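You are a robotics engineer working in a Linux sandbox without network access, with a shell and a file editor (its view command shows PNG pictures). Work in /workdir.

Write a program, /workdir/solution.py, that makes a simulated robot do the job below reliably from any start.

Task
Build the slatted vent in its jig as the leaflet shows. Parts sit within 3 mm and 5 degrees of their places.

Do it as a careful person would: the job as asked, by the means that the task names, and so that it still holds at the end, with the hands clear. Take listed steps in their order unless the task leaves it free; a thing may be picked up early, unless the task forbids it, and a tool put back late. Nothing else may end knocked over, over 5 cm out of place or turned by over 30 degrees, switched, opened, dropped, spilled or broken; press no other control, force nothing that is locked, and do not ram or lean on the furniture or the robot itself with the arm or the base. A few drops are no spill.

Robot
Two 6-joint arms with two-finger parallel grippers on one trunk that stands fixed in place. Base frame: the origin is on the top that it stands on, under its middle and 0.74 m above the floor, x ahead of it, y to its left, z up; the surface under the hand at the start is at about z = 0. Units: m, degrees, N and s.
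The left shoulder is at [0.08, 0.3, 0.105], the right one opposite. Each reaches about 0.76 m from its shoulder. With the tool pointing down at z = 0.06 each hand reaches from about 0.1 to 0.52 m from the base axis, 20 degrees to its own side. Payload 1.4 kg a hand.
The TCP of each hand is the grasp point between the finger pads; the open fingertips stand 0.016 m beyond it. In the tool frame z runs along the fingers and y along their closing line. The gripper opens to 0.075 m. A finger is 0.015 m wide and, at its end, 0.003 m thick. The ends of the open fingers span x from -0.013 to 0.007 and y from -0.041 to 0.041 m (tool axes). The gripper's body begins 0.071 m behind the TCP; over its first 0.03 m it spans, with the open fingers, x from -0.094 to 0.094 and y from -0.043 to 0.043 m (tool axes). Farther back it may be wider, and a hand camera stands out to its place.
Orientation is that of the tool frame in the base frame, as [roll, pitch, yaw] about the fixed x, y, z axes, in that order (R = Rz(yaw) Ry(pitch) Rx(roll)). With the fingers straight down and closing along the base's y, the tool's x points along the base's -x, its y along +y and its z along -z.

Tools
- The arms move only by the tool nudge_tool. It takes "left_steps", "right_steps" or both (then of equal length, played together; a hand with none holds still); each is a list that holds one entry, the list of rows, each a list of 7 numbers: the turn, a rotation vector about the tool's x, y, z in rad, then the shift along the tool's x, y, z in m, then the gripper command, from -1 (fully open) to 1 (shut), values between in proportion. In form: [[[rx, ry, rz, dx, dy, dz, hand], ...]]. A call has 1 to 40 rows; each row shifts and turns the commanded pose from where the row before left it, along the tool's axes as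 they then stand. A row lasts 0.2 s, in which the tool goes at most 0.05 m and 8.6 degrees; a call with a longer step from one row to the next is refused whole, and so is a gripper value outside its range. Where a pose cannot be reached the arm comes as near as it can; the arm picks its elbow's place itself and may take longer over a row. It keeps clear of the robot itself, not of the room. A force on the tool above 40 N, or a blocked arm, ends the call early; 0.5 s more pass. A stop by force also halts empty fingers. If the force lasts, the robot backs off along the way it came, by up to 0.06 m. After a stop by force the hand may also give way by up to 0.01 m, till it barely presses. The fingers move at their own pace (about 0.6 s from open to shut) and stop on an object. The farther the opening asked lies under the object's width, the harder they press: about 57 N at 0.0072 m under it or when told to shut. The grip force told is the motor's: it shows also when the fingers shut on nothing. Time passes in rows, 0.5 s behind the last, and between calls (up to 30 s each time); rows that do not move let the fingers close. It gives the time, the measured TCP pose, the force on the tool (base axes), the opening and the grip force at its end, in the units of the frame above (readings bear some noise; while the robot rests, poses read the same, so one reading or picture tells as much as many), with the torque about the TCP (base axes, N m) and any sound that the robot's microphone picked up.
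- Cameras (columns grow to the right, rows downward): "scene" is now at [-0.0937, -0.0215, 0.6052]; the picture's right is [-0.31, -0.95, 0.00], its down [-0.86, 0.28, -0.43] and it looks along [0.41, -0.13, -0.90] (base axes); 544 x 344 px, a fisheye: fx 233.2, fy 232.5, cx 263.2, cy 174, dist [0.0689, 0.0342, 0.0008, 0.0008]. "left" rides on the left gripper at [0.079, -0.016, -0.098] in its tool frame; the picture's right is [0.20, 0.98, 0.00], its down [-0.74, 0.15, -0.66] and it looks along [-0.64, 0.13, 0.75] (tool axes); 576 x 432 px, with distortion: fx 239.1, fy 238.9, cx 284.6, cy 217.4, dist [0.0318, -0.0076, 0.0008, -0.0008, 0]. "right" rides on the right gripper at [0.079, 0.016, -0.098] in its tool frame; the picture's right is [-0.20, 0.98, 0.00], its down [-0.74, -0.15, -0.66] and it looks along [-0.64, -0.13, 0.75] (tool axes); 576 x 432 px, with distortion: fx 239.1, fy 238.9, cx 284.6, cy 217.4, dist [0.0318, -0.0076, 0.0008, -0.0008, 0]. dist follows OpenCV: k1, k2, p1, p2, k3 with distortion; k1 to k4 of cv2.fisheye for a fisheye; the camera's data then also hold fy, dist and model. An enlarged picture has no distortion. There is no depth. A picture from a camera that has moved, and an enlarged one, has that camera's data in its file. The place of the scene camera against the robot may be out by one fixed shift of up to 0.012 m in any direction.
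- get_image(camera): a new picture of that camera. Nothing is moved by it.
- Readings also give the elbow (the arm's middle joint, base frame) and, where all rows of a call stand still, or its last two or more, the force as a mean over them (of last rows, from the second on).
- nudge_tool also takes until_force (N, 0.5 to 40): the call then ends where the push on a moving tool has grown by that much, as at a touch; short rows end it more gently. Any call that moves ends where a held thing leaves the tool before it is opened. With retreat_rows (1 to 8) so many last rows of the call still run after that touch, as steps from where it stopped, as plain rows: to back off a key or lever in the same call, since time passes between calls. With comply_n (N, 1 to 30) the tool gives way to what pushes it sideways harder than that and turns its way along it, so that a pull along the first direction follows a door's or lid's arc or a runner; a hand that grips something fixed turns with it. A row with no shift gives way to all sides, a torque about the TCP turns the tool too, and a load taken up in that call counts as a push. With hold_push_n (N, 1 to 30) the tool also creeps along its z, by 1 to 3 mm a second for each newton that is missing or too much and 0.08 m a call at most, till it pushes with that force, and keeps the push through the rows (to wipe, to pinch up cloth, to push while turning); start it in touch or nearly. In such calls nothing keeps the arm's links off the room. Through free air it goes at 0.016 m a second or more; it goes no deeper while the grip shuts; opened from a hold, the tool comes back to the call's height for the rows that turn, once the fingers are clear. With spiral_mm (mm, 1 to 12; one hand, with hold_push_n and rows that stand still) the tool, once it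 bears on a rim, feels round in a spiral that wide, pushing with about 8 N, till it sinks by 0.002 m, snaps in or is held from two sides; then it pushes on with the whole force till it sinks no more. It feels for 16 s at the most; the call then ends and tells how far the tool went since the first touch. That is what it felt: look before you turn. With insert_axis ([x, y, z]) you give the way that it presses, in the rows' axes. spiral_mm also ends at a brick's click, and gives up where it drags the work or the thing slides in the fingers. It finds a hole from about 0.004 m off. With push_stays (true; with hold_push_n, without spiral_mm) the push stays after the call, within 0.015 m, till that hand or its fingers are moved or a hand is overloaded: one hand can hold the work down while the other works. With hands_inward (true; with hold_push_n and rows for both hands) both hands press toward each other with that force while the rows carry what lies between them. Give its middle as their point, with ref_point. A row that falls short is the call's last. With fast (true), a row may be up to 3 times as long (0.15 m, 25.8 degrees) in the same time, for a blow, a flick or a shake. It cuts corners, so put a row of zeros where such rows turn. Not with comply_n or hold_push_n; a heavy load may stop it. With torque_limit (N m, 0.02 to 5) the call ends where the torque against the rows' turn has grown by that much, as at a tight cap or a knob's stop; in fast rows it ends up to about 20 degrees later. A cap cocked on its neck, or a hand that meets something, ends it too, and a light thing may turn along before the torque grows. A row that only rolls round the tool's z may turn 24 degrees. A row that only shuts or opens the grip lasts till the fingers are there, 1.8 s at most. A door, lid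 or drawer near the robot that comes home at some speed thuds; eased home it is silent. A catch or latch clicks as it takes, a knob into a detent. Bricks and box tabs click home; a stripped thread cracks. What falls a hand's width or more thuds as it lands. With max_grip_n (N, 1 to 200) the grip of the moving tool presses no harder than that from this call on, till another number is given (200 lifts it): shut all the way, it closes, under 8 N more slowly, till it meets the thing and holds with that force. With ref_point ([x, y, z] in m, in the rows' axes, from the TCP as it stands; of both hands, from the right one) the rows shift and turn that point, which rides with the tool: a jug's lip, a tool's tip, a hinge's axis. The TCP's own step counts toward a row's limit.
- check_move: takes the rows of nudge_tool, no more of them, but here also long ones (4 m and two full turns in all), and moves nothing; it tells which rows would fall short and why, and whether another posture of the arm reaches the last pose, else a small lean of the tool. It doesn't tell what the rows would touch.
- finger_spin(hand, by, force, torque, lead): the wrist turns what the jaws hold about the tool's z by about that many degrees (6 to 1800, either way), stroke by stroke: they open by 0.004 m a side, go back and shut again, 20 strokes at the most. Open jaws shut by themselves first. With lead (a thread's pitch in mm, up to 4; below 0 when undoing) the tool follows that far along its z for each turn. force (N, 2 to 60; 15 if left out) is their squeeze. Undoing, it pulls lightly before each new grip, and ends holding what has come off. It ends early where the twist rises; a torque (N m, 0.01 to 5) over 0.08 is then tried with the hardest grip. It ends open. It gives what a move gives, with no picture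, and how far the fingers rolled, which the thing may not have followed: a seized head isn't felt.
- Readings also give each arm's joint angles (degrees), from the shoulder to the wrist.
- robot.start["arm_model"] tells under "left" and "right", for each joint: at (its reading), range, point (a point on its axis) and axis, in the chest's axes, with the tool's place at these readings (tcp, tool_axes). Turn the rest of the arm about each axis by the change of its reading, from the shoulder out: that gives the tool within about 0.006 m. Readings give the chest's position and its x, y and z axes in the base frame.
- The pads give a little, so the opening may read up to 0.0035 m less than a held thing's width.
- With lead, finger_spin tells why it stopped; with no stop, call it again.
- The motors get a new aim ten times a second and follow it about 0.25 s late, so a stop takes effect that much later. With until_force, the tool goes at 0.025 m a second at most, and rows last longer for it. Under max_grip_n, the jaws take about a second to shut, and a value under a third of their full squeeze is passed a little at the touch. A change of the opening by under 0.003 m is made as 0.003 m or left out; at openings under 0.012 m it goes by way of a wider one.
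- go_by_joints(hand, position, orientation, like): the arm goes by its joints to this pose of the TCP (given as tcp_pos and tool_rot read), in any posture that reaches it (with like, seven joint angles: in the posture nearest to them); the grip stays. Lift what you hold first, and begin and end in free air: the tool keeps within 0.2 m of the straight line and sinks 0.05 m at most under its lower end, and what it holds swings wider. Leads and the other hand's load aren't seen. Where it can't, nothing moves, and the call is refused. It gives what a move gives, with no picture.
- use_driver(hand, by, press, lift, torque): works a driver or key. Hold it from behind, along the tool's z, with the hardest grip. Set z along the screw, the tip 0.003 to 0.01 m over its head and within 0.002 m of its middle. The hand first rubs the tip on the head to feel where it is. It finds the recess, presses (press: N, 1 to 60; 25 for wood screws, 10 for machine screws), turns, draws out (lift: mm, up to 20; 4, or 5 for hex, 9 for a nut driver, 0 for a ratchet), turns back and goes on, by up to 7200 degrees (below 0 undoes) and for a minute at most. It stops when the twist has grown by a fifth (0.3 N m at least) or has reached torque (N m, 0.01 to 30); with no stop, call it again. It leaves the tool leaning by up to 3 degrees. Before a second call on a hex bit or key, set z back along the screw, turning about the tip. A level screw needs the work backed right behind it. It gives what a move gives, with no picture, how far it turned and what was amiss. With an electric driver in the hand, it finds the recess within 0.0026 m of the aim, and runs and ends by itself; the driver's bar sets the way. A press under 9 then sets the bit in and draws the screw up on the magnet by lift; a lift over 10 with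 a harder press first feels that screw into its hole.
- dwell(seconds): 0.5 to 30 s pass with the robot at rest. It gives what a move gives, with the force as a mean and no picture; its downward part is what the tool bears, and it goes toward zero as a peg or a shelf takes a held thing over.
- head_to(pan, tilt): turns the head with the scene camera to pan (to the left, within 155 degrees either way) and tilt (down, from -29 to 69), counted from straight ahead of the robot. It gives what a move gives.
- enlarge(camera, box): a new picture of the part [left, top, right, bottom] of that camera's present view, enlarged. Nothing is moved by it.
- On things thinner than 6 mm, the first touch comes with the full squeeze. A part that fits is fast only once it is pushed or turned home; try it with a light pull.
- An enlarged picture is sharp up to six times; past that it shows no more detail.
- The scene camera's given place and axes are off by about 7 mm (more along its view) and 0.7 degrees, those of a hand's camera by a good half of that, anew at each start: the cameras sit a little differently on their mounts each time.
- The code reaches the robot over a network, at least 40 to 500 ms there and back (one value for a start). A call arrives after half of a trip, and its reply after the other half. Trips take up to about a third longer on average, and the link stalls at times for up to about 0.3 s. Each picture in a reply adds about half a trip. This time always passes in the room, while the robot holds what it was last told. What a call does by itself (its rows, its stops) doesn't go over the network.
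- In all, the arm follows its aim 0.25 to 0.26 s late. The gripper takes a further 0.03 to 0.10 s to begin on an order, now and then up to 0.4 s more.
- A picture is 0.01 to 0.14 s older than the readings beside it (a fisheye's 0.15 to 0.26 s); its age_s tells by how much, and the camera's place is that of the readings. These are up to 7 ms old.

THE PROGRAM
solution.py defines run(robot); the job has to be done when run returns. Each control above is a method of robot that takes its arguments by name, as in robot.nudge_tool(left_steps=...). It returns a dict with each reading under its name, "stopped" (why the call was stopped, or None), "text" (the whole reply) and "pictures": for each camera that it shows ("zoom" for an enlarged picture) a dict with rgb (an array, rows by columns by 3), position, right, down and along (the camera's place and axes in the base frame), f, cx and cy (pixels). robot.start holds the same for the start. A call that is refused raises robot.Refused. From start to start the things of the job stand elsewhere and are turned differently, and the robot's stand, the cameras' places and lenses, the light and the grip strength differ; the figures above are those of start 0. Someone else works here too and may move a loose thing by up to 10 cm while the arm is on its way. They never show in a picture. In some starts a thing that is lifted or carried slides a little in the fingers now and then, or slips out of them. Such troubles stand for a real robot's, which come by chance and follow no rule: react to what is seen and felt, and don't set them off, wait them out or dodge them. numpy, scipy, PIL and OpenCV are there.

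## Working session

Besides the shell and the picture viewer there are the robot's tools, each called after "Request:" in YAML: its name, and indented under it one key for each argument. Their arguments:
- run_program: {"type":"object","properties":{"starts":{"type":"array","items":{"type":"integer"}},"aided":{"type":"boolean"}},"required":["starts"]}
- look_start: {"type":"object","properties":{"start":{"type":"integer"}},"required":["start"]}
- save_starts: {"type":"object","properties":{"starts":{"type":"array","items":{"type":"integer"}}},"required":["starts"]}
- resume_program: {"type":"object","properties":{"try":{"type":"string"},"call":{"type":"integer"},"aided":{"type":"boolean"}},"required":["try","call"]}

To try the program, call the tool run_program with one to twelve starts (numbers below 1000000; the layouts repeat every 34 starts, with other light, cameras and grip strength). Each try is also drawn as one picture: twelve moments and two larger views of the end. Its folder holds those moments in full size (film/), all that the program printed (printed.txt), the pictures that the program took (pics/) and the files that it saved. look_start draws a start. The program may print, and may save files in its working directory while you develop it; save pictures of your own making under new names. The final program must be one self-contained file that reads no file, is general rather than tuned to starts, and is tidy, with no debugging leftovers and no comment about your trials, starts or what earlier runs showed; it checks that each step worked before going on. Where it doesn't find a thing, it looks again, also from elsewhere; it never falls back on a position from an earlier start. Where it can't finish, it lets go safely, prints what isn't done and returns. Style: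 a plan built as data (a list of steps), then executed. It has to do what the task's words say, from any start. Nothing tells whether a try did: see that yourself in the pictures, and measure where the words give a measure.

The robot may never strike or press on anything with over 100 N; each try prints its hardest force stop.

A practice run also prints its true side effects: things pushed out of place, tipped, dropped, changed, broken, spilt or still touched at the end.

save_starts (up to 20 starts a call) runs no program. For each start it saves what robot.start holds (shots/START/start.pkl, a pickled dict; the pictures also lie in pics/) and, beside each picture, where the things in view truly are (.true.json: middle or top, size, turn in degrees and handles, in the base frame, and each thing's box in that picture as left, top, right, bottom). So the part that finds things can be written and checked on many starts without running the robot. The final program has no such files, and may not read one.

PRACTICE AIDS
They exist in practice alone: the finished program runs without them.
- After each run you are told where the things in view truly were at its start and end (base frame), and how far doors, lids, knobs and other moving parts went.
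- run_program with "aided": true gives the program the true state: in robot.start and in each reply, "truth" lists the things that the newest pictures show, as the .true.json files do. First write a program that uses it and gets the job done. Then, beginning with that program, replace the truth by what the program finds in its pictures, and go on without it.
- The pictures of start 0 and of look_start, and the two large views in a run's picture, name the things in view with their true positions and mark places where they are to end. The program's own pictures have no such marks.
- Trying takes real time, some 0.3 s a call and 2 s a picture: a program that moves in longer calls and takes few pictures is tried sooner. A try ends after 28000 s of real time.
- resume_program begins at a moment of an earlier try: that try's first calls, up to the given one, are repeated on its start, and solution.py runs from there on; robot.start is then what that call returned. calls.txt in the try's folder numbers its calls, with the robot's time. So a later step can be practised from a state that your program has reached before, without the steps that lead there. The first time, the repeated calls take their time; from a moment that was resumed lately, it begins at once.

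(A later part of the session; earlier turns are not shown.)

Request:
run_program:
  starts: [0,1,4,6,7,8,10,12,13,14,15,16]
  aided: true

```text
start 0: the program ran to its end; ended at 900 s after 530 calls; force stops 0; side effects: none; picture: runs/018_start0/film.png
truly, at the start (base frame, m): near jamb middle [0.288, 0.21, 0.023], turned 179.0 degrees; end board middle [0.436, 0.107, 0.023], turned -4.0 degrees; long facing middle [0.365, 0.322, 0.006], turned 0.0 degrees; short facing middle [0.428, -0.404, 0.006], turned -2.0 degrees; far jamb middle [0.324, 0.273, 0.023], turned -2.0 degrees; end board middle [0.526, 0.012, 0.023], turned -13.0 degrees; long facing middle [0.383, 0.402, 0.006], turned -3.0 degrees; short facing middle [0.525, -0.328, 0.006], turned -163.0 degrees; cedar slat middle [0.288, -0.217, 0.028], turned -90.0 degrees; cedar slat middle [0.288, -0.255, 0.028], turned -90.0 degrees; cedar slat middle [0.288, -0.293, 0.028], turned -90.0 degrees; cedar slat middle [0.288, -0.331, 0.028], turned -90.0 degrees; cedar slat middle [0.288, -0.369, 0.028], turned -90.0 degrees; cedar slat middle [0.288, -0.407, 0.028], turned -90.0 degrees; dowel middle [0.465, -0.073, 0.022], turned -90.0 degrees; dowel middle [0.465, -0.111, 0.022], turned -90.0 degrees
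truly, at the end (base frame, m): near jamb middle [0.243, 0.0, 0.035], turned -90.0 degrees; end board middle [0.312, 0.122, 0.035], turned 90.0 degrees; long facing middle [0.365, 0.322, 0.006], turned 0.0 degrees; short facing middle [0.428, -0.404, 0.006], turned -2.0 degrees; far jamb middle [0.381, 0.0, 0.035], turned -90.0 degrees; end board middle [0.311, -0.122, 0.035], turned -90.0 degrees; long facing middle [0.383, 0.402, 0.006], turned -3.0 degrees; short facing middle [0.525, -0.328, 0.006], turned -163.0 degrees; cedar slat middle [0.312, 0.085, 0.038], turned -90.0 degrees; cedar slat middle [0.312, 0.051, 0.038], turned -90.0 degrees; cedar slat middle [0.311, 0.017, 0.038], turned -90.0 degrees; cedar slat middle [0.312, -0.017, 0.038], turned -90.0 degrees; cedar slat middle [0.312, -0.051, 0.038], turned -90.0 degrees; cedar slat middle [0.312, -0.085, 0.038], turned -90.0 degrees; dowel middle [0.465, -0.035, 0.022], turned -90.0 degrees; dowel middle [0.233, 0.15, 0.037], turned -46.0 degrees
far left dowel: the dowel is not where it was
far left dowel: the dowel is not where it was
far left dowel: the dowel is not where it was
far left dowel: no hand can bring the far left dowel to its place
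FAILED far left dowel Setback('the far left dowel could not be seated')

start 1: the program ran to its end; ended at 995 s after 600 calls; force stops 0; side effects: none; picture: runs/018_start1/film.png
truly, at the start (base frame, m): near jamb middle [0.328, 0.212, 0.023], turned -3.0 degrees; end board middle [0.444, 0.111, 0.023], turned 162.0 degrees; long facing middle [0.355, 0.315, 0.006], turned 177.0 degrees; short facing middle [0.418, -0.492, 0.006], turned 159.0 degrees; far jamb middle [0.338, 0.264, 0.023], turned 0.0 degrees; end board middle [0.514, 0.005, 0.023], turned -177.0 degrees; long facing middle [0.245, 0.476, 0.006], turned 158.0 degrees; short facing middle [0.551, -0.35, 0.006], turned 162.0 degrees; cedar slat middle [0.288, -0.217, 0.028], turned -90.0 degrees; cedar slat middle [0.288, -0.255, 0.028], turned -90.0 degrees; cedar slat middle [0.288, -0.293, 0.028], turned -90.0 degrees; cedar slat middle [0.288, -0.331, 0.028], turned -90.0 degrees; cedar slat middle [0.288, -0.369, 0.028], turned -90.0 degrees; cedar slat middle [0.288, -0.407, 0.028], turned -90.0 degrees; dowel middle [0.465, -0.035, 0.022], turned -90.0 degrees; dowel middle [0.465, -0.073, 0.022], turned -90.0 degrees
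truly, at the end (base frame, m): near jamb middle [0.243, 0.0, 0.035], turned -90.0 degrees; end board middle [0.311, 0.122, 0.035], turned 90.0 degrees; long facing middle [0.355, 0.315, 0.006], turned 177.0 degrees; short facing middle [0.418, -0.492, 0.006], turned 159.0 degrees; far jamb middle [0.381, 0.0, 0.035], turned -90.0 degrees; end board middle [0.312, -0.122, 0.035], turned -90.0 degrees; long facing middle [0.245, 0.476, 0.006], turned 158.0 degrees; short facing middle [0.551, -0.35, 0.006], turned 162.0 degrees; cedar slat middle [0.311, 0.085, 0.038], turned -90.0 degrees; cedar slat middle [0.311, 0.051, 0.038], turned -90.0 degrees; cedar slat middle [0.311, 0.017, 0.038], turned -90.0 degrees; cedar slat middle [0.311, -0.017, 0.038], turned -90.0 degrees; cedar slat middle [0.312, -0.051, 0.038], turned -90.0 degrees; cedar slat middle [0.312, -0.085, 0.038], turned -90.0 degrees; dowel middle [0.381, 0.137, 0.055], turned -89.0 degrees; dowel middle [0.465, -0.073, 0.022], turned -90.0 degrees
near right dowel: the dowel is not where it was
far right dowel: no hand can bring the far right dowel to its place
far right dowel: no hand can bring the far right dowel to its place
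far right dowel: no hand can bring the far right dowel to its place
far right dowel: no hand can bring the far right dowel to its place
FAILED far right dowel Setback('the far right dowel could not be seated')

start 4: the program ran to its end; ended at 1555 s after 1000 calls; force stops 0; side effects: vent short0 is still touched; picture: runs/018_start4/film.png
truly, at the start (base frame, m): near jamb middle [0.379, 0.114, 0.023], turned -1.0 degrees; end board middle [0.523, -0.263, 0.023], turned -5.0 degrees; long facing middle [0.36, 0.228, 0.006], turned -2.0 degrees; short facing middle [0.41, -0.405, 0.006], turned 2.0 degrees; far jamb middle [0.234, 0.168, 0.023], turned 176.0 degrees; end board middle [0.472, 0.019, 0.023], turned 54.0 degrees; long facing middle [0.395, 0.325, 0.006], turned -13.0 degrees; short facing middle [0.533, -0.467, 0.006], turned 168.0 degrees; cedar slat middle [0.288, -0.317, 0.028], turned -90.0 degrees; cedar slat middle [0.288, -0.355, 0.028], turned -90.0 degrees; cedar slat middle [0.288, -0.393, 0.028], turned -90.0 degrees; cedar slat middle [0.288, -0.431, 0.028], turned -90.0 degrees; cedar slat middle [0.288, -0.469, 0.028], turned -90.0 degrees; cedar slat middle [0.288, -0.507, 0.028], turned -90.0 degrees; dowel middle [0.465, -0.135, 0.022], turned -90.0 degrees; dowel middle [0.465, -0.173, 0.022], turned -90.0 degrees
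truly, at the end (base frame, m): near jamb middle [0.243, -0.1, 0.035], turned -90.0 degrees; end board middle [0.313, 0.023, 0.035], turned -90.0 degrees; long facing middle [0.382, -0.101, 0.064], turned -90.0 degrees; short facing middle [0.314, 0.035, 0.075], turned -91.0 degrees; far jamb middle [0.381, -0.1, 0.035], turned -90.0 degrees; end board middle [0.312, -0.222, 0.035], turned -90.0 degrees; long facing middle [0.243, -0.1, 0.064], turned -90.0 degrees; short facing middle [0.533, -0.467, 0.006], turned 168.0 degrees; cedar slat middle [0.312, -0.015, 0.038], turned -90.0 degrees; cedar slat middle [0.312, -0.049, 0.038], turned -90.0 degrees; cedar slat middle [0.312, -0.083, 0.038], turned -90.0 degrees; cedar slat middle [0.312, -0.117, 0.038], turned -90.0 degrees; cedar slat middle [0.312, -0.151, 0.038], turned -90.0 degrees; cedar slat middle [0.312, -0.185, 0.038], turned -90.0 degrees; dowel middle [0.243, 0.037, 0.055], turned 146.0 degrees; dowel middle [0.243, -0.236, 0.055], turned 11.0 degrees
left short facing: the left short facing does not go in
FAILED left short facing Setback('stuck with a part in the hand')

start 6: the program ran to its end; ended at 146 s after 71 calls; force stops 0; side effects: none; picture: runs/018_start6/film.png
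truly, at the start (base frame, m): near jamb middle [0.34, 0.142, 0.023], turned -177.0 degrees; end board middle [0.516, 0.024, 0.023], turned 143.0 degrees; long facing middle [0.371, 0.271, 0.006], turned 177.0 degrees; short facing middle [0.416, -0.365, 0.006], turned -1.0 degrees; far jamb middle [0.355, 0.199, 0.023], turned 4.0 degrees; end board middle [0.429, -0.173, 0.023], turned -177.0 degrees; long facing middle [0.379, 0.394, 0.006], turned -5.0 degrees; short facing middle [0.497, -0.398, 0.006], turned 11.0 degrees; cedar slat middle [0.288, -0.267, 0.028], turned -90.0 degrees; cedar slat middle [0.288, -0.305, 0.028], turned -90.0 degrees; cedar slat middle [0.288, -0.343, 0.028], turned -90.0 degrees; cedar slat middle [0.288, -0.381, 0.028], turned -90.0 degrees; cedar slat middle [0.288, -0.419, 0.028], turned -90.0 degrees; cedar slat middle [0.288, -0.457, 0.028], turned -90.0 degrees; dowel middle [0.465, -0.085, 0.022], turned -90.0 degrees; dowel middle [0.465, -0.123, 0.022], turned -90.0 degrees
truly, at the end (base frame, m): near jamb middle [0.296, -0.01, 0.027], turned -129.0 degrees; end board middle [0.516, 0.024, 0.023], turned 143.0 degrees; long facing middle [0.371, 0.271, 0.006], turned 177.0 degrees; short facing middle [0.416, -0.365, 0.006], turned -1.0 degrees; far jamb middle [0.355, 0.199, 0.023], turned 4.0 degrees; end board middle [0.429, -0.173, 0.023], turned -177.0 degrees; long facing middle [0.379, 0.394, 0.006], turned -5.0 degrees; short facing middle [0.497, -0.398, 0.006], turned 11.0 degrees; cedar slat middle [0.288, -0.267, 0.028], turned -90.0 degrees; cedar slat middle [0.288, -0.305, 0.028], turned -90.0 degrees; cedar slat middle [0.288, -0.343, 0.028], turned -90.0 degrees; cedar slat middle [0.288, -0.381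, 0.028], turned -90.0 degrees; cedar slat middle [0.288, -0.419, 0.028], turned -90.0 degrees; cedar slat middle [0.288, -0.457, 0.028], turned -90.0 degrees
near jamb: the right arm was stopped (stopped in row 11 (right hand): the held thing left the tool; the commanded pose is now the measured one)
near jamb: no hand can bring the near jamb to its place
near jamb: no hand can bring the near jamb to its place
near jamb: no hand can bring the near jamb to its place
FAILED near jamb Setback('the near jamb could not be seated')

start 7: the program ran to its end; ended at 1024 s after 610 calls; force stops 0; side effects: none; picture: runs/018_start7/film.png
truly, at the start (base frame, m): near jamb middle [0.392, 0.195, 0.023], turned -5.0 degrees; end board middle [0.451, 0.087, 0.023], turned 1.0 degrees; long facing middle [0.357, 0.317, 0.006], turned -4.0 degrees; far jamb middle [0.307, 0.258, 0.023], turned 3.0 degrees; end board middle [0.517, 0.026, 0.023], turned -171.0 degrees; long facing middle [0.395, 0.493, 0.006], turned -18.0 degrees; short facing middle [0.504, -0.287, 0.006], turned -160.0 degrees; cedar slat middle [0.288, -0.217, 0.028], turned -90.0 degrees; cedar slat middle [0.288, -0.255, 0.028], turned -90.0 degrees; cedar slat middle [0.288, -0.293, 0.028], turned -90.0 degrees; cedar slat middle [0.288, -0.331, 0.028], turned -90.0 degrees; cedar slat middle [0.288, -0.369, 0.028], turned -90.0 degrees; cedar slat middle [0.288, -0.407, 0.028], turned -90.0 degrees; dowel middle [0.465, -0.035, 0.022], turned -90.0 degrees; dowel middle [0.465, -0.073, 0.022], turned -90.0 degrees; dowel middle [0.465, -0.111, 0.022], turned -90.0 degrees
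truly, at the end (base frame, m): near jamb middle [0.243, 0.0, 0.035], turned -90.0 degrees; end board middle [0.312, 0.122, 0.035], turned 90.0 degrees; long facing middle [0.357, 0.317, 0.006], turned -4.0 degrees; short facing middle [0.254, -0.496, 0.006], turned 49.0 degrees; far jamb middle [0.381, 0.0, 0.035], turned -90.0 degrees; end board middle [0.312, -0.122, 0.035], turned -90.0 degrees; long facing middle [0.395, 0.493, 0.006], turned -18.0 degrees; short facing middle [0.504, -0.287, 0.006], turned -160.0 degrees; cedar slat middle [0.311, 0.085, 0.038], turned -90.0 degrees; cedar slat middle [0.311, 0.051, 0.038], turned -90.0 degrees; cedar slat middle [0.311, 0.017, 0.038], turned -90.0 degrees; cedar slat middle [0.311, -0.017, 0.038], turned -90.0 degrees; cedar slat middle [0.312, -0.051, 0.038], turned -90.0 degrees; cedar slat middle [0.312, -0.085, 0.038], turned -90.0 degrees; dowel middle [0.38, 0.137, 0.055], turned -89.0 degrees; dowel middle [0.465, -0.073, 0.022], turned -90.0 degrees
near right dowel: the dowel is not where it was
near right dowel: the dowel is not where it was
near right dowel: no hand can bring the near right dowel to its place
near right dowel: no hand can bring the near right dowel to its place
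FAILED near right dowel Setback('the near right dowel could not be seated')

start 8: the program ran to its end; ended at 1387 s after 827 calls; force stops 0; side effects: none; picture: runs/018_start8/film.png
truly, at the start (base frame, m): near jamb middle [0.297, 0.205, 0.023], turned -3.0 degrees; end board middle [0.449, 0.094, 0.023], turned 9.0 degrees; long facing middle [0.441, 0.326, 0.006], turned 2.0 degrees; short facing middle [0.41, -0.514, 0.006], turned 67.0 degrees; far jamb middle [0.368, 0.257, 0.023], turned -3.0 degrees; end board middle [0.496, 0.148, 0.023], turned 5.0 degrees; long facing middle [0.29, 0.472, 0.006], turned 13.0 degrees; short facing middle [0.532, -0.27, 0.006], turned -9.0 degrees; cedar slat middle [0.288, -0.217, 0.028], turned -90.0 degrees; cedar slat middle [0.288, -0.255, 0.028], turned -90.0 degrees; cedar slat middle [0.288, -0.293, 0.028], turned -90.0 degrees; cedar slat middle [0.288, -0.331, 0.028], turned -90.0 degrees; cedar slat middle [0.288, -0.369, 0.028], turned -90.0 degrees; cedar slat middle [0.288, -0.407, 0.028], turned -90.0 degrees; dowel middle [0.465, -0.073, 0.022], turned -90.0 degrees; dowel middle [0.465, -0.111, 0.022], turned -90.0 degrees
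truly, at the end (base frame, m): near jamb middle [0.243, 0.0, 0.035], turned -90.0 degrees; end board middle [0.311, -0.122, 0.035], turned 90.0 degrees; long facing middle [0.381, -0.001, 0.064], turned -90.0 degrees; short facing middle [0.31, -0.138, 0.064], turned 90.0 degrees; far jamb middle [0.381, 0.0, 0.035], turned -90.0 degrees; end board middle [0.311, 0.122, 0.035], turned -90.0 degrees; long facing middle [0.242, 0.0, 0.064], turned -90.0 degrees; short facing middle [0.312, 0.136, 0.064], turned -90.0 degrees; cedar slat middle [0.312, 0.084, 0.038], turned -90.0 degrees; cedar slat middle [0.312, 0.05, 0.038], turned -90.0 degrees; cedar slat middle [0.312, 0.016, 0.038], turned -90.0 degrees; cedar slat middle [0.312, -0.018, 0.038], turned -90.0 degrees; cedar slat middle [0.312, -0.052, 0.038], turned -90.0 degrees; cedar slat middle [0.311, -0.086, 0.038], turned -90.0 degrees; dowel middle [0.242, -0.137, 0.055], turned 169.0 degrees; dowel middle [0.38, -0.137, 0.055], turned -146.0 degrees

start 10: the program ran to its end; ended at 1435 s after 840 calls; force stops 0; side effects: none; picture: runs/018_start10/film.png
truly, at the start (base frame, m): near jamb middle [0.295, 0.173, 0.023], turned -4.0 degrees; end board middle [0.448, 0.064, 0.023], turned -30.0 degrees; long facing middle [0.391, 0.285, 0.006], turned 4.0 degrees; short facing middle [0.404, -0.384, 0.006], turned -175.0 degrees; far jamb middle [0.287, 0.229, 0.023], turned 0.0 degrees; end board middle [0.54, -0.153, 0.023], turned 2.0 degrees; long facing middle [0.302, 0.415, 0.006], turned 166.0 degrees; short facing middle [0.491, -0.35, 0.006], turned 6.0 degrees; cedar slat middle [0.288, -0.267, 0.028], turned -90.0 degrees; cedar slat middle [0.288, -0.305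, 0.028], turned -90.0 degrees; cedar slat middle [0.288, -0.343, 0.028], turned -90.0 degrees; cedar slat middle [0.288, -0.381, 0.028], turned -90.0 degrees; cedar slat middle [0.288, -0.419, 0.028], turned -90.0 degrees; cedar slat middle [0.288, -0.457, 0.028], turned -90.0 degrees; dowel middle [0.465, -0.085, 0.022], turned -90.0 degrees; dowel middle [0.465, -0.123, 0.022], turned -90.0 degrees
truly, at the end (base frame, m): near jamb middle [0.243, -0.05, 0.035], turned -90.0 degrees; end board middle [0.313, 0.072, 0.035], turned -90.0 degrees; long facing middle [0.381, -0.051, 0.064], turned -90.0 degrees; short facing middle [0.312, -0.187, 0.064], turned -90.0 degrees; far jamb middle [0.381, -0.05, 0.035], turned -90.0 degrees; end board middle [0.312, -0.172, 0.035], turned 90.0 degrees; long facing middle [0.243, -0.05, 0.064], turned 90.0 degrees; short facing middle [0.312, 0.087, 0.064], turned 90.0 degrees; cedar slat middle [0.312, 0.035, 0.038], turned -90.0 degrees; cedar slat middle [0.312, 0.001, 0.038], turned -90.0 degrees; cedar slat middle [0.312, -0.033, 0.038], turned -90.0 degrees; cedar slat middle [0.312, -0.067, 0.038], turned -90.0 degrees; cedar slat middle [0.312, -0.101, 0.038], turned -90.0 degrees; cedar slat middle [0.312, -0.135, 0.038], turned -90.0 degrees; dowel middle [0.243, -0.186, 0.055], turned -57.0 degrees; dowel middle [0.381, -0.187, 0.055], turned -56.0 degrees
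near long facing: the long facing is not where it was

start 12: the program ran to its end; ended at 824 s after 442 calls; force stops 0; side effects: vent end0 is still touched; picture: runs/018_start12/film.png
truly, at the start (base frame, m): near jamb middle [0.284, 0.094, 0.023], turned 1.0 degrees; end board middle [0.465, -0.004, 0.023], turned -4.0 degrees; long facing middle [0.365, 0.223, 0.006], turned 1.0 degrees; short facing middle [0.3, -0.646, 0.006], turned -140.0 degrees; far jamb middle [0.245, 0.16, 0.023], turned 5.0 degrees; end board middle [0.521, -0.057, 0.023], turned -1.0 degrees; long facing middle [0.288, 0.319, 0.006], turned 10.0 degrees; short facing middle [0.47, -0.481, 0.006], turned 36.0 degrees; cedar slat middle [0.288, -0.317, 0.028], turned -90.0 degrees; cedar slat middle [0.288, -0.355, 0.028], turned -90.0 degrees; cedar slat middle [0.288, -0.393, 0.028], turned -90.0 degrees; cedar slat middle [0.288, -0.431, 0.028], turned -90.0 degrees; cedar slat middle [0.288, -0.469, 0.028], turned -90.0 degrees; cedar slat middle [0.288, -0.507, 0.028], turned -90.0 degrees; dowel middle [0.465, -0.135, 0.022], turned -90.0 degrees; dowel middle [0.465, -0.173, 0.022], turned -90.0 degrees
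truly, at the end (base frame, m): near jamb middle [0.243, -0.1, 0.035], turned -90.0 degrees; end board middle [0.312, 0.022, 0.079], turned -91.0 degrees; long facing middle [0.365, 0.223, 0.006], turned 1.0 degrees; short facing middle [0.3, -0.646, 0.006], turned -140.0 degrees; far jamb middle [0.381, -0.1, 0.035], turned -90.0 degrees; end board middle [0.521, -0.057, 0.023], turned -1.0 degrees; long facing middle [0.288, 0.319, 0.006], turned 10.0 degrees; short facing middle [0.47, -0.481, 0.006], turned 36.0 degrees; cedar slat middle [0.288, -0.317, 0.028], turned -90.0 degrees; cedar slat middle [0.288, -0.355, 0.028], turned -90.0 degrees; cedar slat middle [0.288, -0.393, 0.028], turned -90.0 degrees; cedar slat middle [0.288, -0.431, 0.028], turned -90.0 degrees; cedar slat middle [0.288, -0.469, 0.028], turned -90.0 degrees; cedar slat middle [0.288, -0.507, 0.028], turned -90.0 degrees; dowel middle [0.465, -0.135, 0.022], turned -90.0 degrees; dowel middle [0.465, -0.173, 0.022], turned -90.0 degrees
left end board: the left end board does not go in
FAILED left end board Setback('stuck with a part in the hand')

start 13: the program ran to its end; ended at 1394 s after 915 calls; force stops 0; side effects: none; picture: runs/018_start13/film.png
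truly, at the start (base frame, m): near jamb middle [0.281, 0.217, 0.023], turned 2.0 degrees; end board middle [0.435, 0.11, 0.023], turned -1.0 degrees; long facing middle [0.386, 0.32, 0.006], turned -2.0 degrees; short facing middle [0.289, -0.508, 0.006], turned -110.0 degrees; far jamb middle [0.359, 0.265, 0.023], turned -2.0 degrees; end board middle [0.484, 0.127, 0.023], turned 15.0 degrees; long facing middle [0.345, 0.386, 0.006], turned -1.0 degrees; short facing middle [0.491, -0.303, 0.006], turned -87.0 degrees; cedar slat middle [0.288, -0.217, 0.028], turned -90.0 degrees; cedar slat middle [0.288, -0.255, 0.028], turned -90.0 degrees; cedar slat middle [0.288, -0.293, 0.028], turned -90.0 degrees; cedar slat middle [0.288, -0.331, 0.028], turned -90.0 degrees; cedar slat middle [0.288, -0.369, 0.028], turned -90.0 degrees; cedar slat middle [0.288, -0.407, 0.028], turned -90.0 degrees; dowel middle [0.465, -0.035, 0.022], turned -90.0 degrees; dowel middle [0.465, -0.073, 0.022], turned -90.0 degrees
truly, at the end (base frame, m): near jamb middle [0.243, 0.0, 0.035], turned -90.0 degrees; end board middle [0.311, 0.122, 0.035], turned 90.0 degrees; long facing middle [0.382, 0.001, 0.064], turned -90.0 degrees; short facing middle [0.312, 0.137, 0.064], turned 90.0 degrees; far jamb middle [0.381, 0.0, 0.035], turned -90.0 degrees; end board middle [0.311, -0.122, 0.035], turned 90.0 degrees; long facing middle [0.243, 0.0, 0.064], turned -90.0 degrees; short facing middle [0.313, -0.137, 0.064], turned -90.0 degrees; cedar slat middle [0.311, 0.085, 0.038], turned -90.0 degrees; cedar slat middle [0.311, 0.051, 0.038], turned -90.0 degrees; cedar slat middle [0.311, 0.017, 0.038], turned -90.0 degrees; cedar slat middle [0.311, -0.017, 0.038],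 turned -90.0 degrees; cedar slat middle [0.311, -0.051, 0.038], turned -90.0 degrees; cedar slat middle [0.311, -0.085, 0.038], turned -90.0 degrees; dowel middle [0.243, -0.136, 0.055], turned 169.0 degrees; dowel middle [0.381, -0.136, 0.055], turned -101.0 degrees

start 14: the program ran to its end; ended at 839 s after 494 calls; force stops 0; side effects: none; picture: runs/018_start14/film.png
truly, at the start (base frame, m): near jamb middle [0.345, 0.197, 0.023], turned -1.0 degrees; end board middle [0.443, 0.077, 0.023], turned 176.0 degrees; long facing middle [0.407, 0.33, 0.006], turned 1.0 degrees; short facing middle [0.426, -0.276, 0.006], turned -1.0 degrees; far jamb middle [0.329, 0.273, 0.023], turned 1.0 degrees; end board middle [0.493, 0.1, 0.023], turned -4.0 degrees; long facing middle [0.32, 0.458, 0.006], turned 151.0 degrees; short facing middle [0.537, -0.403, 0.006], turned -12.0 degrees; cedar slat middle [0.288, -0.217, 0.028], turned -90.0 degrees; cedar slat middle [0.288, -0.255, 0.028], turned -90.0 degrees; cedar slat middle [0.288, -0.293, 0.028], turned -90.0 degrees; cedar slat middle [0.288, -0.331, 0.028], turned -90.0 degrees; cedar slat middle [0.288, -0.369, 0.028], turned -90.0 degrees; cedar slat middle [0.288, -0.407, 0.028], turned -90.0 degrees; dowel middle [0.465, -0.073, 0.022], turned -90.0 degrees; dowel middle [0.465, -0.111, 0.022], turned -90.0 degrees
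truly, at the end (base frame, m): near jamb middle [0.243, 0.0, 0.035], turned -90.0 degrees; end board middle [0.312, -0.122, 0.035], turned -90.0 degrees; long facing middle [0.407, 0.33, 0.006], turned 1.0 degrees; short facing middle [0.426, -0.276, 0.006], turned -1.0 degrees; far jamb middle [0.381, 0.0, 0.035], turned -90.0 degrees; end board middle [0.311, 0.122, 0.035], turned -90.0 degrees; long facing middle [0.32, 0.458, 0.006], turned 151.0 degrees; short facing middle [0.537, -0.403, 0.006], turned -12.0 degrees; cedar slat middle [0.311, 0.085, 0.038], turned -90.0 degrees; cedar slat middle [0.311, 0.051, 0.038], turned -90.0 degrees; cedar slat middle [0.311, 0.017, 0.038], turned -90.0 degrees; cedar slat middle [0.311, -0.017, 0.038], turned -90.0 degrees; cedar slat middle [0.311, -0.051, 0.038], turned -90.0 degrees; cedar slat middle [0.311, -0.085, 0.038], turned -90.0 degrees; dowel middle [0.465, -0.035, 0.022], turned -90.0 degrees; dowel middle [0.465, -0.111, 0.022], turned -90.0 degrees
far left dowel: the dowel is not where it was
far left dowel: the dowel is not where it was
far left dowel: the dowel is not where it was
far left dowel: no hand can bring the far left dowel to its place
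FAILED far left dowel Setback('the far left dowel could not be seated')

start 15: the program ran to its end; ended at 646 s after 422 calls; force stops 0; side effects: vent end1 is still touched; picture: runs/018_start15/film.png
truly, at the start (base frame, m): near jamb middle [0.32, 0.216, 0.023], turned 3.0 degrees; end board middle [0.447, 0.111, 0.023], turned 4.0 degrees; long facing middle [0.273, 0.365, 0.006], turned -3.0 degrees; short facing middle [0.416, -0.341, 0.006], turned -5.0 degrees; far jamb middle [0.365, 0.26, 0.023], turned 0.0 degrees; end board middle [0.487, 0.088, 0.023], turned -7.0 degrees; long facing middle [0.424, 0.476, 0.006], turned 178.0 degrees; short facing middle [0.492, -0.34, 0.006], turned -2.0 degrees; cedar slat middle [0.288, -0.217, 0.028], turned -90.0 degrees; cedar slat middle [0.288, -0.255, 0.028], turned -90.0 degrees; cedar slat middle [0.288, -0.293, 0.028], turned -90.0 degrees; cedar slat middle [0.288, -0.331, 0.028], turned -90.0 degrees; cedar slat middle [0.288, -0.369, 0.028], turned -90.0 degrees; cedar slat middle [0.288, -0.407, 0.028], turned -90.0 degrees; dowel middle [0.465, -0.035, 0.022], turned -90.0 degrees; dowel middle [0.465, -0.073, 0.022], turned -90.0 degrees
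truly, at the end (base frame, m): near jamb middle [0.243, 0.0, 0.035], turned -90.0 degrees; end board middle [0.317, 0.122, 0.035], turned 90.0 degrees; long facing middle [0.273, 0.365, 0.006], turned -3.0 degrees; short facing middle [0.416, -0.341, 0.006], turned -5.0 degrees; far jamb middle [0.442, -0.014, 0.034], turned -109.0 degrees; end board middle [0.318, -0.129, 0.062], turned 86.0 degrees; long facing middle [0.424, 0.476, 0.006], turned 178.0 degrees; short facing middle [0.492, -0.34, 0.006], turned -2.0 degrees; cedar slat middle [0.288, -0.217, 0.028], turned -90.0 degrees; cedar slat middle [0.288, -0.255, 0.028], turned -90.0 degrees; cedar slat middle [0.288, -0.293, 0.028], turned -90.0 degrees; cedar slat middle [0.288, -0.331, 0.028], turned -90.0 degrees; cedar slat middle [0.288, -0.369, 0.028], turned -90.0 degrees; cedar slat middle [0.288, -0.407, 0.028], turned -90.0 degrees; dowel middle [0.465, -0.111, 0.022], turned -90.0 degrees; leaflet middle [0.656, -0.012, 0.133], turned -80.0 degrees
right end board: the right end board does not go in
FAILED right end board Setback('stuck with a part in the hand')

start 16: the program ran to its end; ended at 772 s after 495 calls; force stops 0; side effects: none; picture: runs/018_start16/film.png
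truly, at the start (base frame, m): near jamb middle [0.326, 0.278, 0.023], turned 19.0 degrees; end board middle [0.465, 0.135, 0.023], turned 4.0 degrees; long facing middle [0.479, 0.38, 0.006], turned 178.0 degrees; short facing middle [0.41, -0.378, 0.006], turned -172.0 degrees; far jamb middle [0.355, 0.533, 0.023], turned -173.0 degrees; end board middle [0.512, 0.121, 0.023], turned 1.0 degrees; long facing middle [0.351, 0.445, 0.006], turned 2.0 degrees; short facing middle [0.511, -0.272, 0.006], turned -14.0 degrees; cedar slat middle [0.288, -0.167, 0.028], turned -90.0 degrees; cedar slat middle [0.288, -0.205, 0.028], turned -90.0 degrees; cedar slat middle [0.288, -0.243, 0.028], turned -90.0 degrees; cedar slat middle [0.288, -0.281, 0.028], turned -90.0 degrees; cedar slat middle [0.288, -0.319, 0.028], turned -90.0 degrees; cedar slat middle [0.288, -0.357, 0.028], turned -90.0 degrees; dowel middle [0.465, -0.061, 0.022], turned -90.0 degrees; dowel middle [0.465, -0.099, 0.022], turned -90.0 degrees
truly, at the end (base frame, m): near jamb middle [0.243, 0.05, 0.035], turned -90.0 degrees; end board middle [0.312, 0.172, 0.035], turned -90.0 degrees; long facing middle [0.479, 0.38, 0.006], turned 178.0 degrees; short facing middle [0.41, -0.378, 0.006], turned -172.0 degrees; far jamb middle [0.381, 0.05, 0.035], turned -90.0 degrees; end board middle [0.312, -0.072, 0.035], turned 90.0 degrees; long facing middle [0.351, 0.445, 0.006], turned 2.0 degrees; short facing middle [0.511, -0.272, 0.006], turned -14.0 degrees; cedar slat middle [0.312, 0.135, 0.038], turned -90.0 degrees; cedar slat middle [0.311, 0.101, 0.038], turned -90.0 degrees; cedar slat middle [0.311, 0.067, 0.038], turned -90.0 degrees; cedar slat middle [0.311, 0.033, 0.038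], turned -90.0 degrees; cedar slat middle [0.312, -0.001, 0.038], turned -90.0 degrees; cedar slat middle [0.312, -0.035, 0.038], turned -90.0 degrees; dowel middle [0.243, 0.187, 0.055], turned 90.0 degrees; dowel middle [0.465, -0.023, 0.022], turned -90.0 degrees
far left dowel: the dowel is not where it was
far left dowel: the dowel is not where it was
far left dowel: the dowel is not where it was
far left dowel: no hand can bring the far left dowel to its place
FAILED far left dowel Setback('the far left dowel could not be seated')
```

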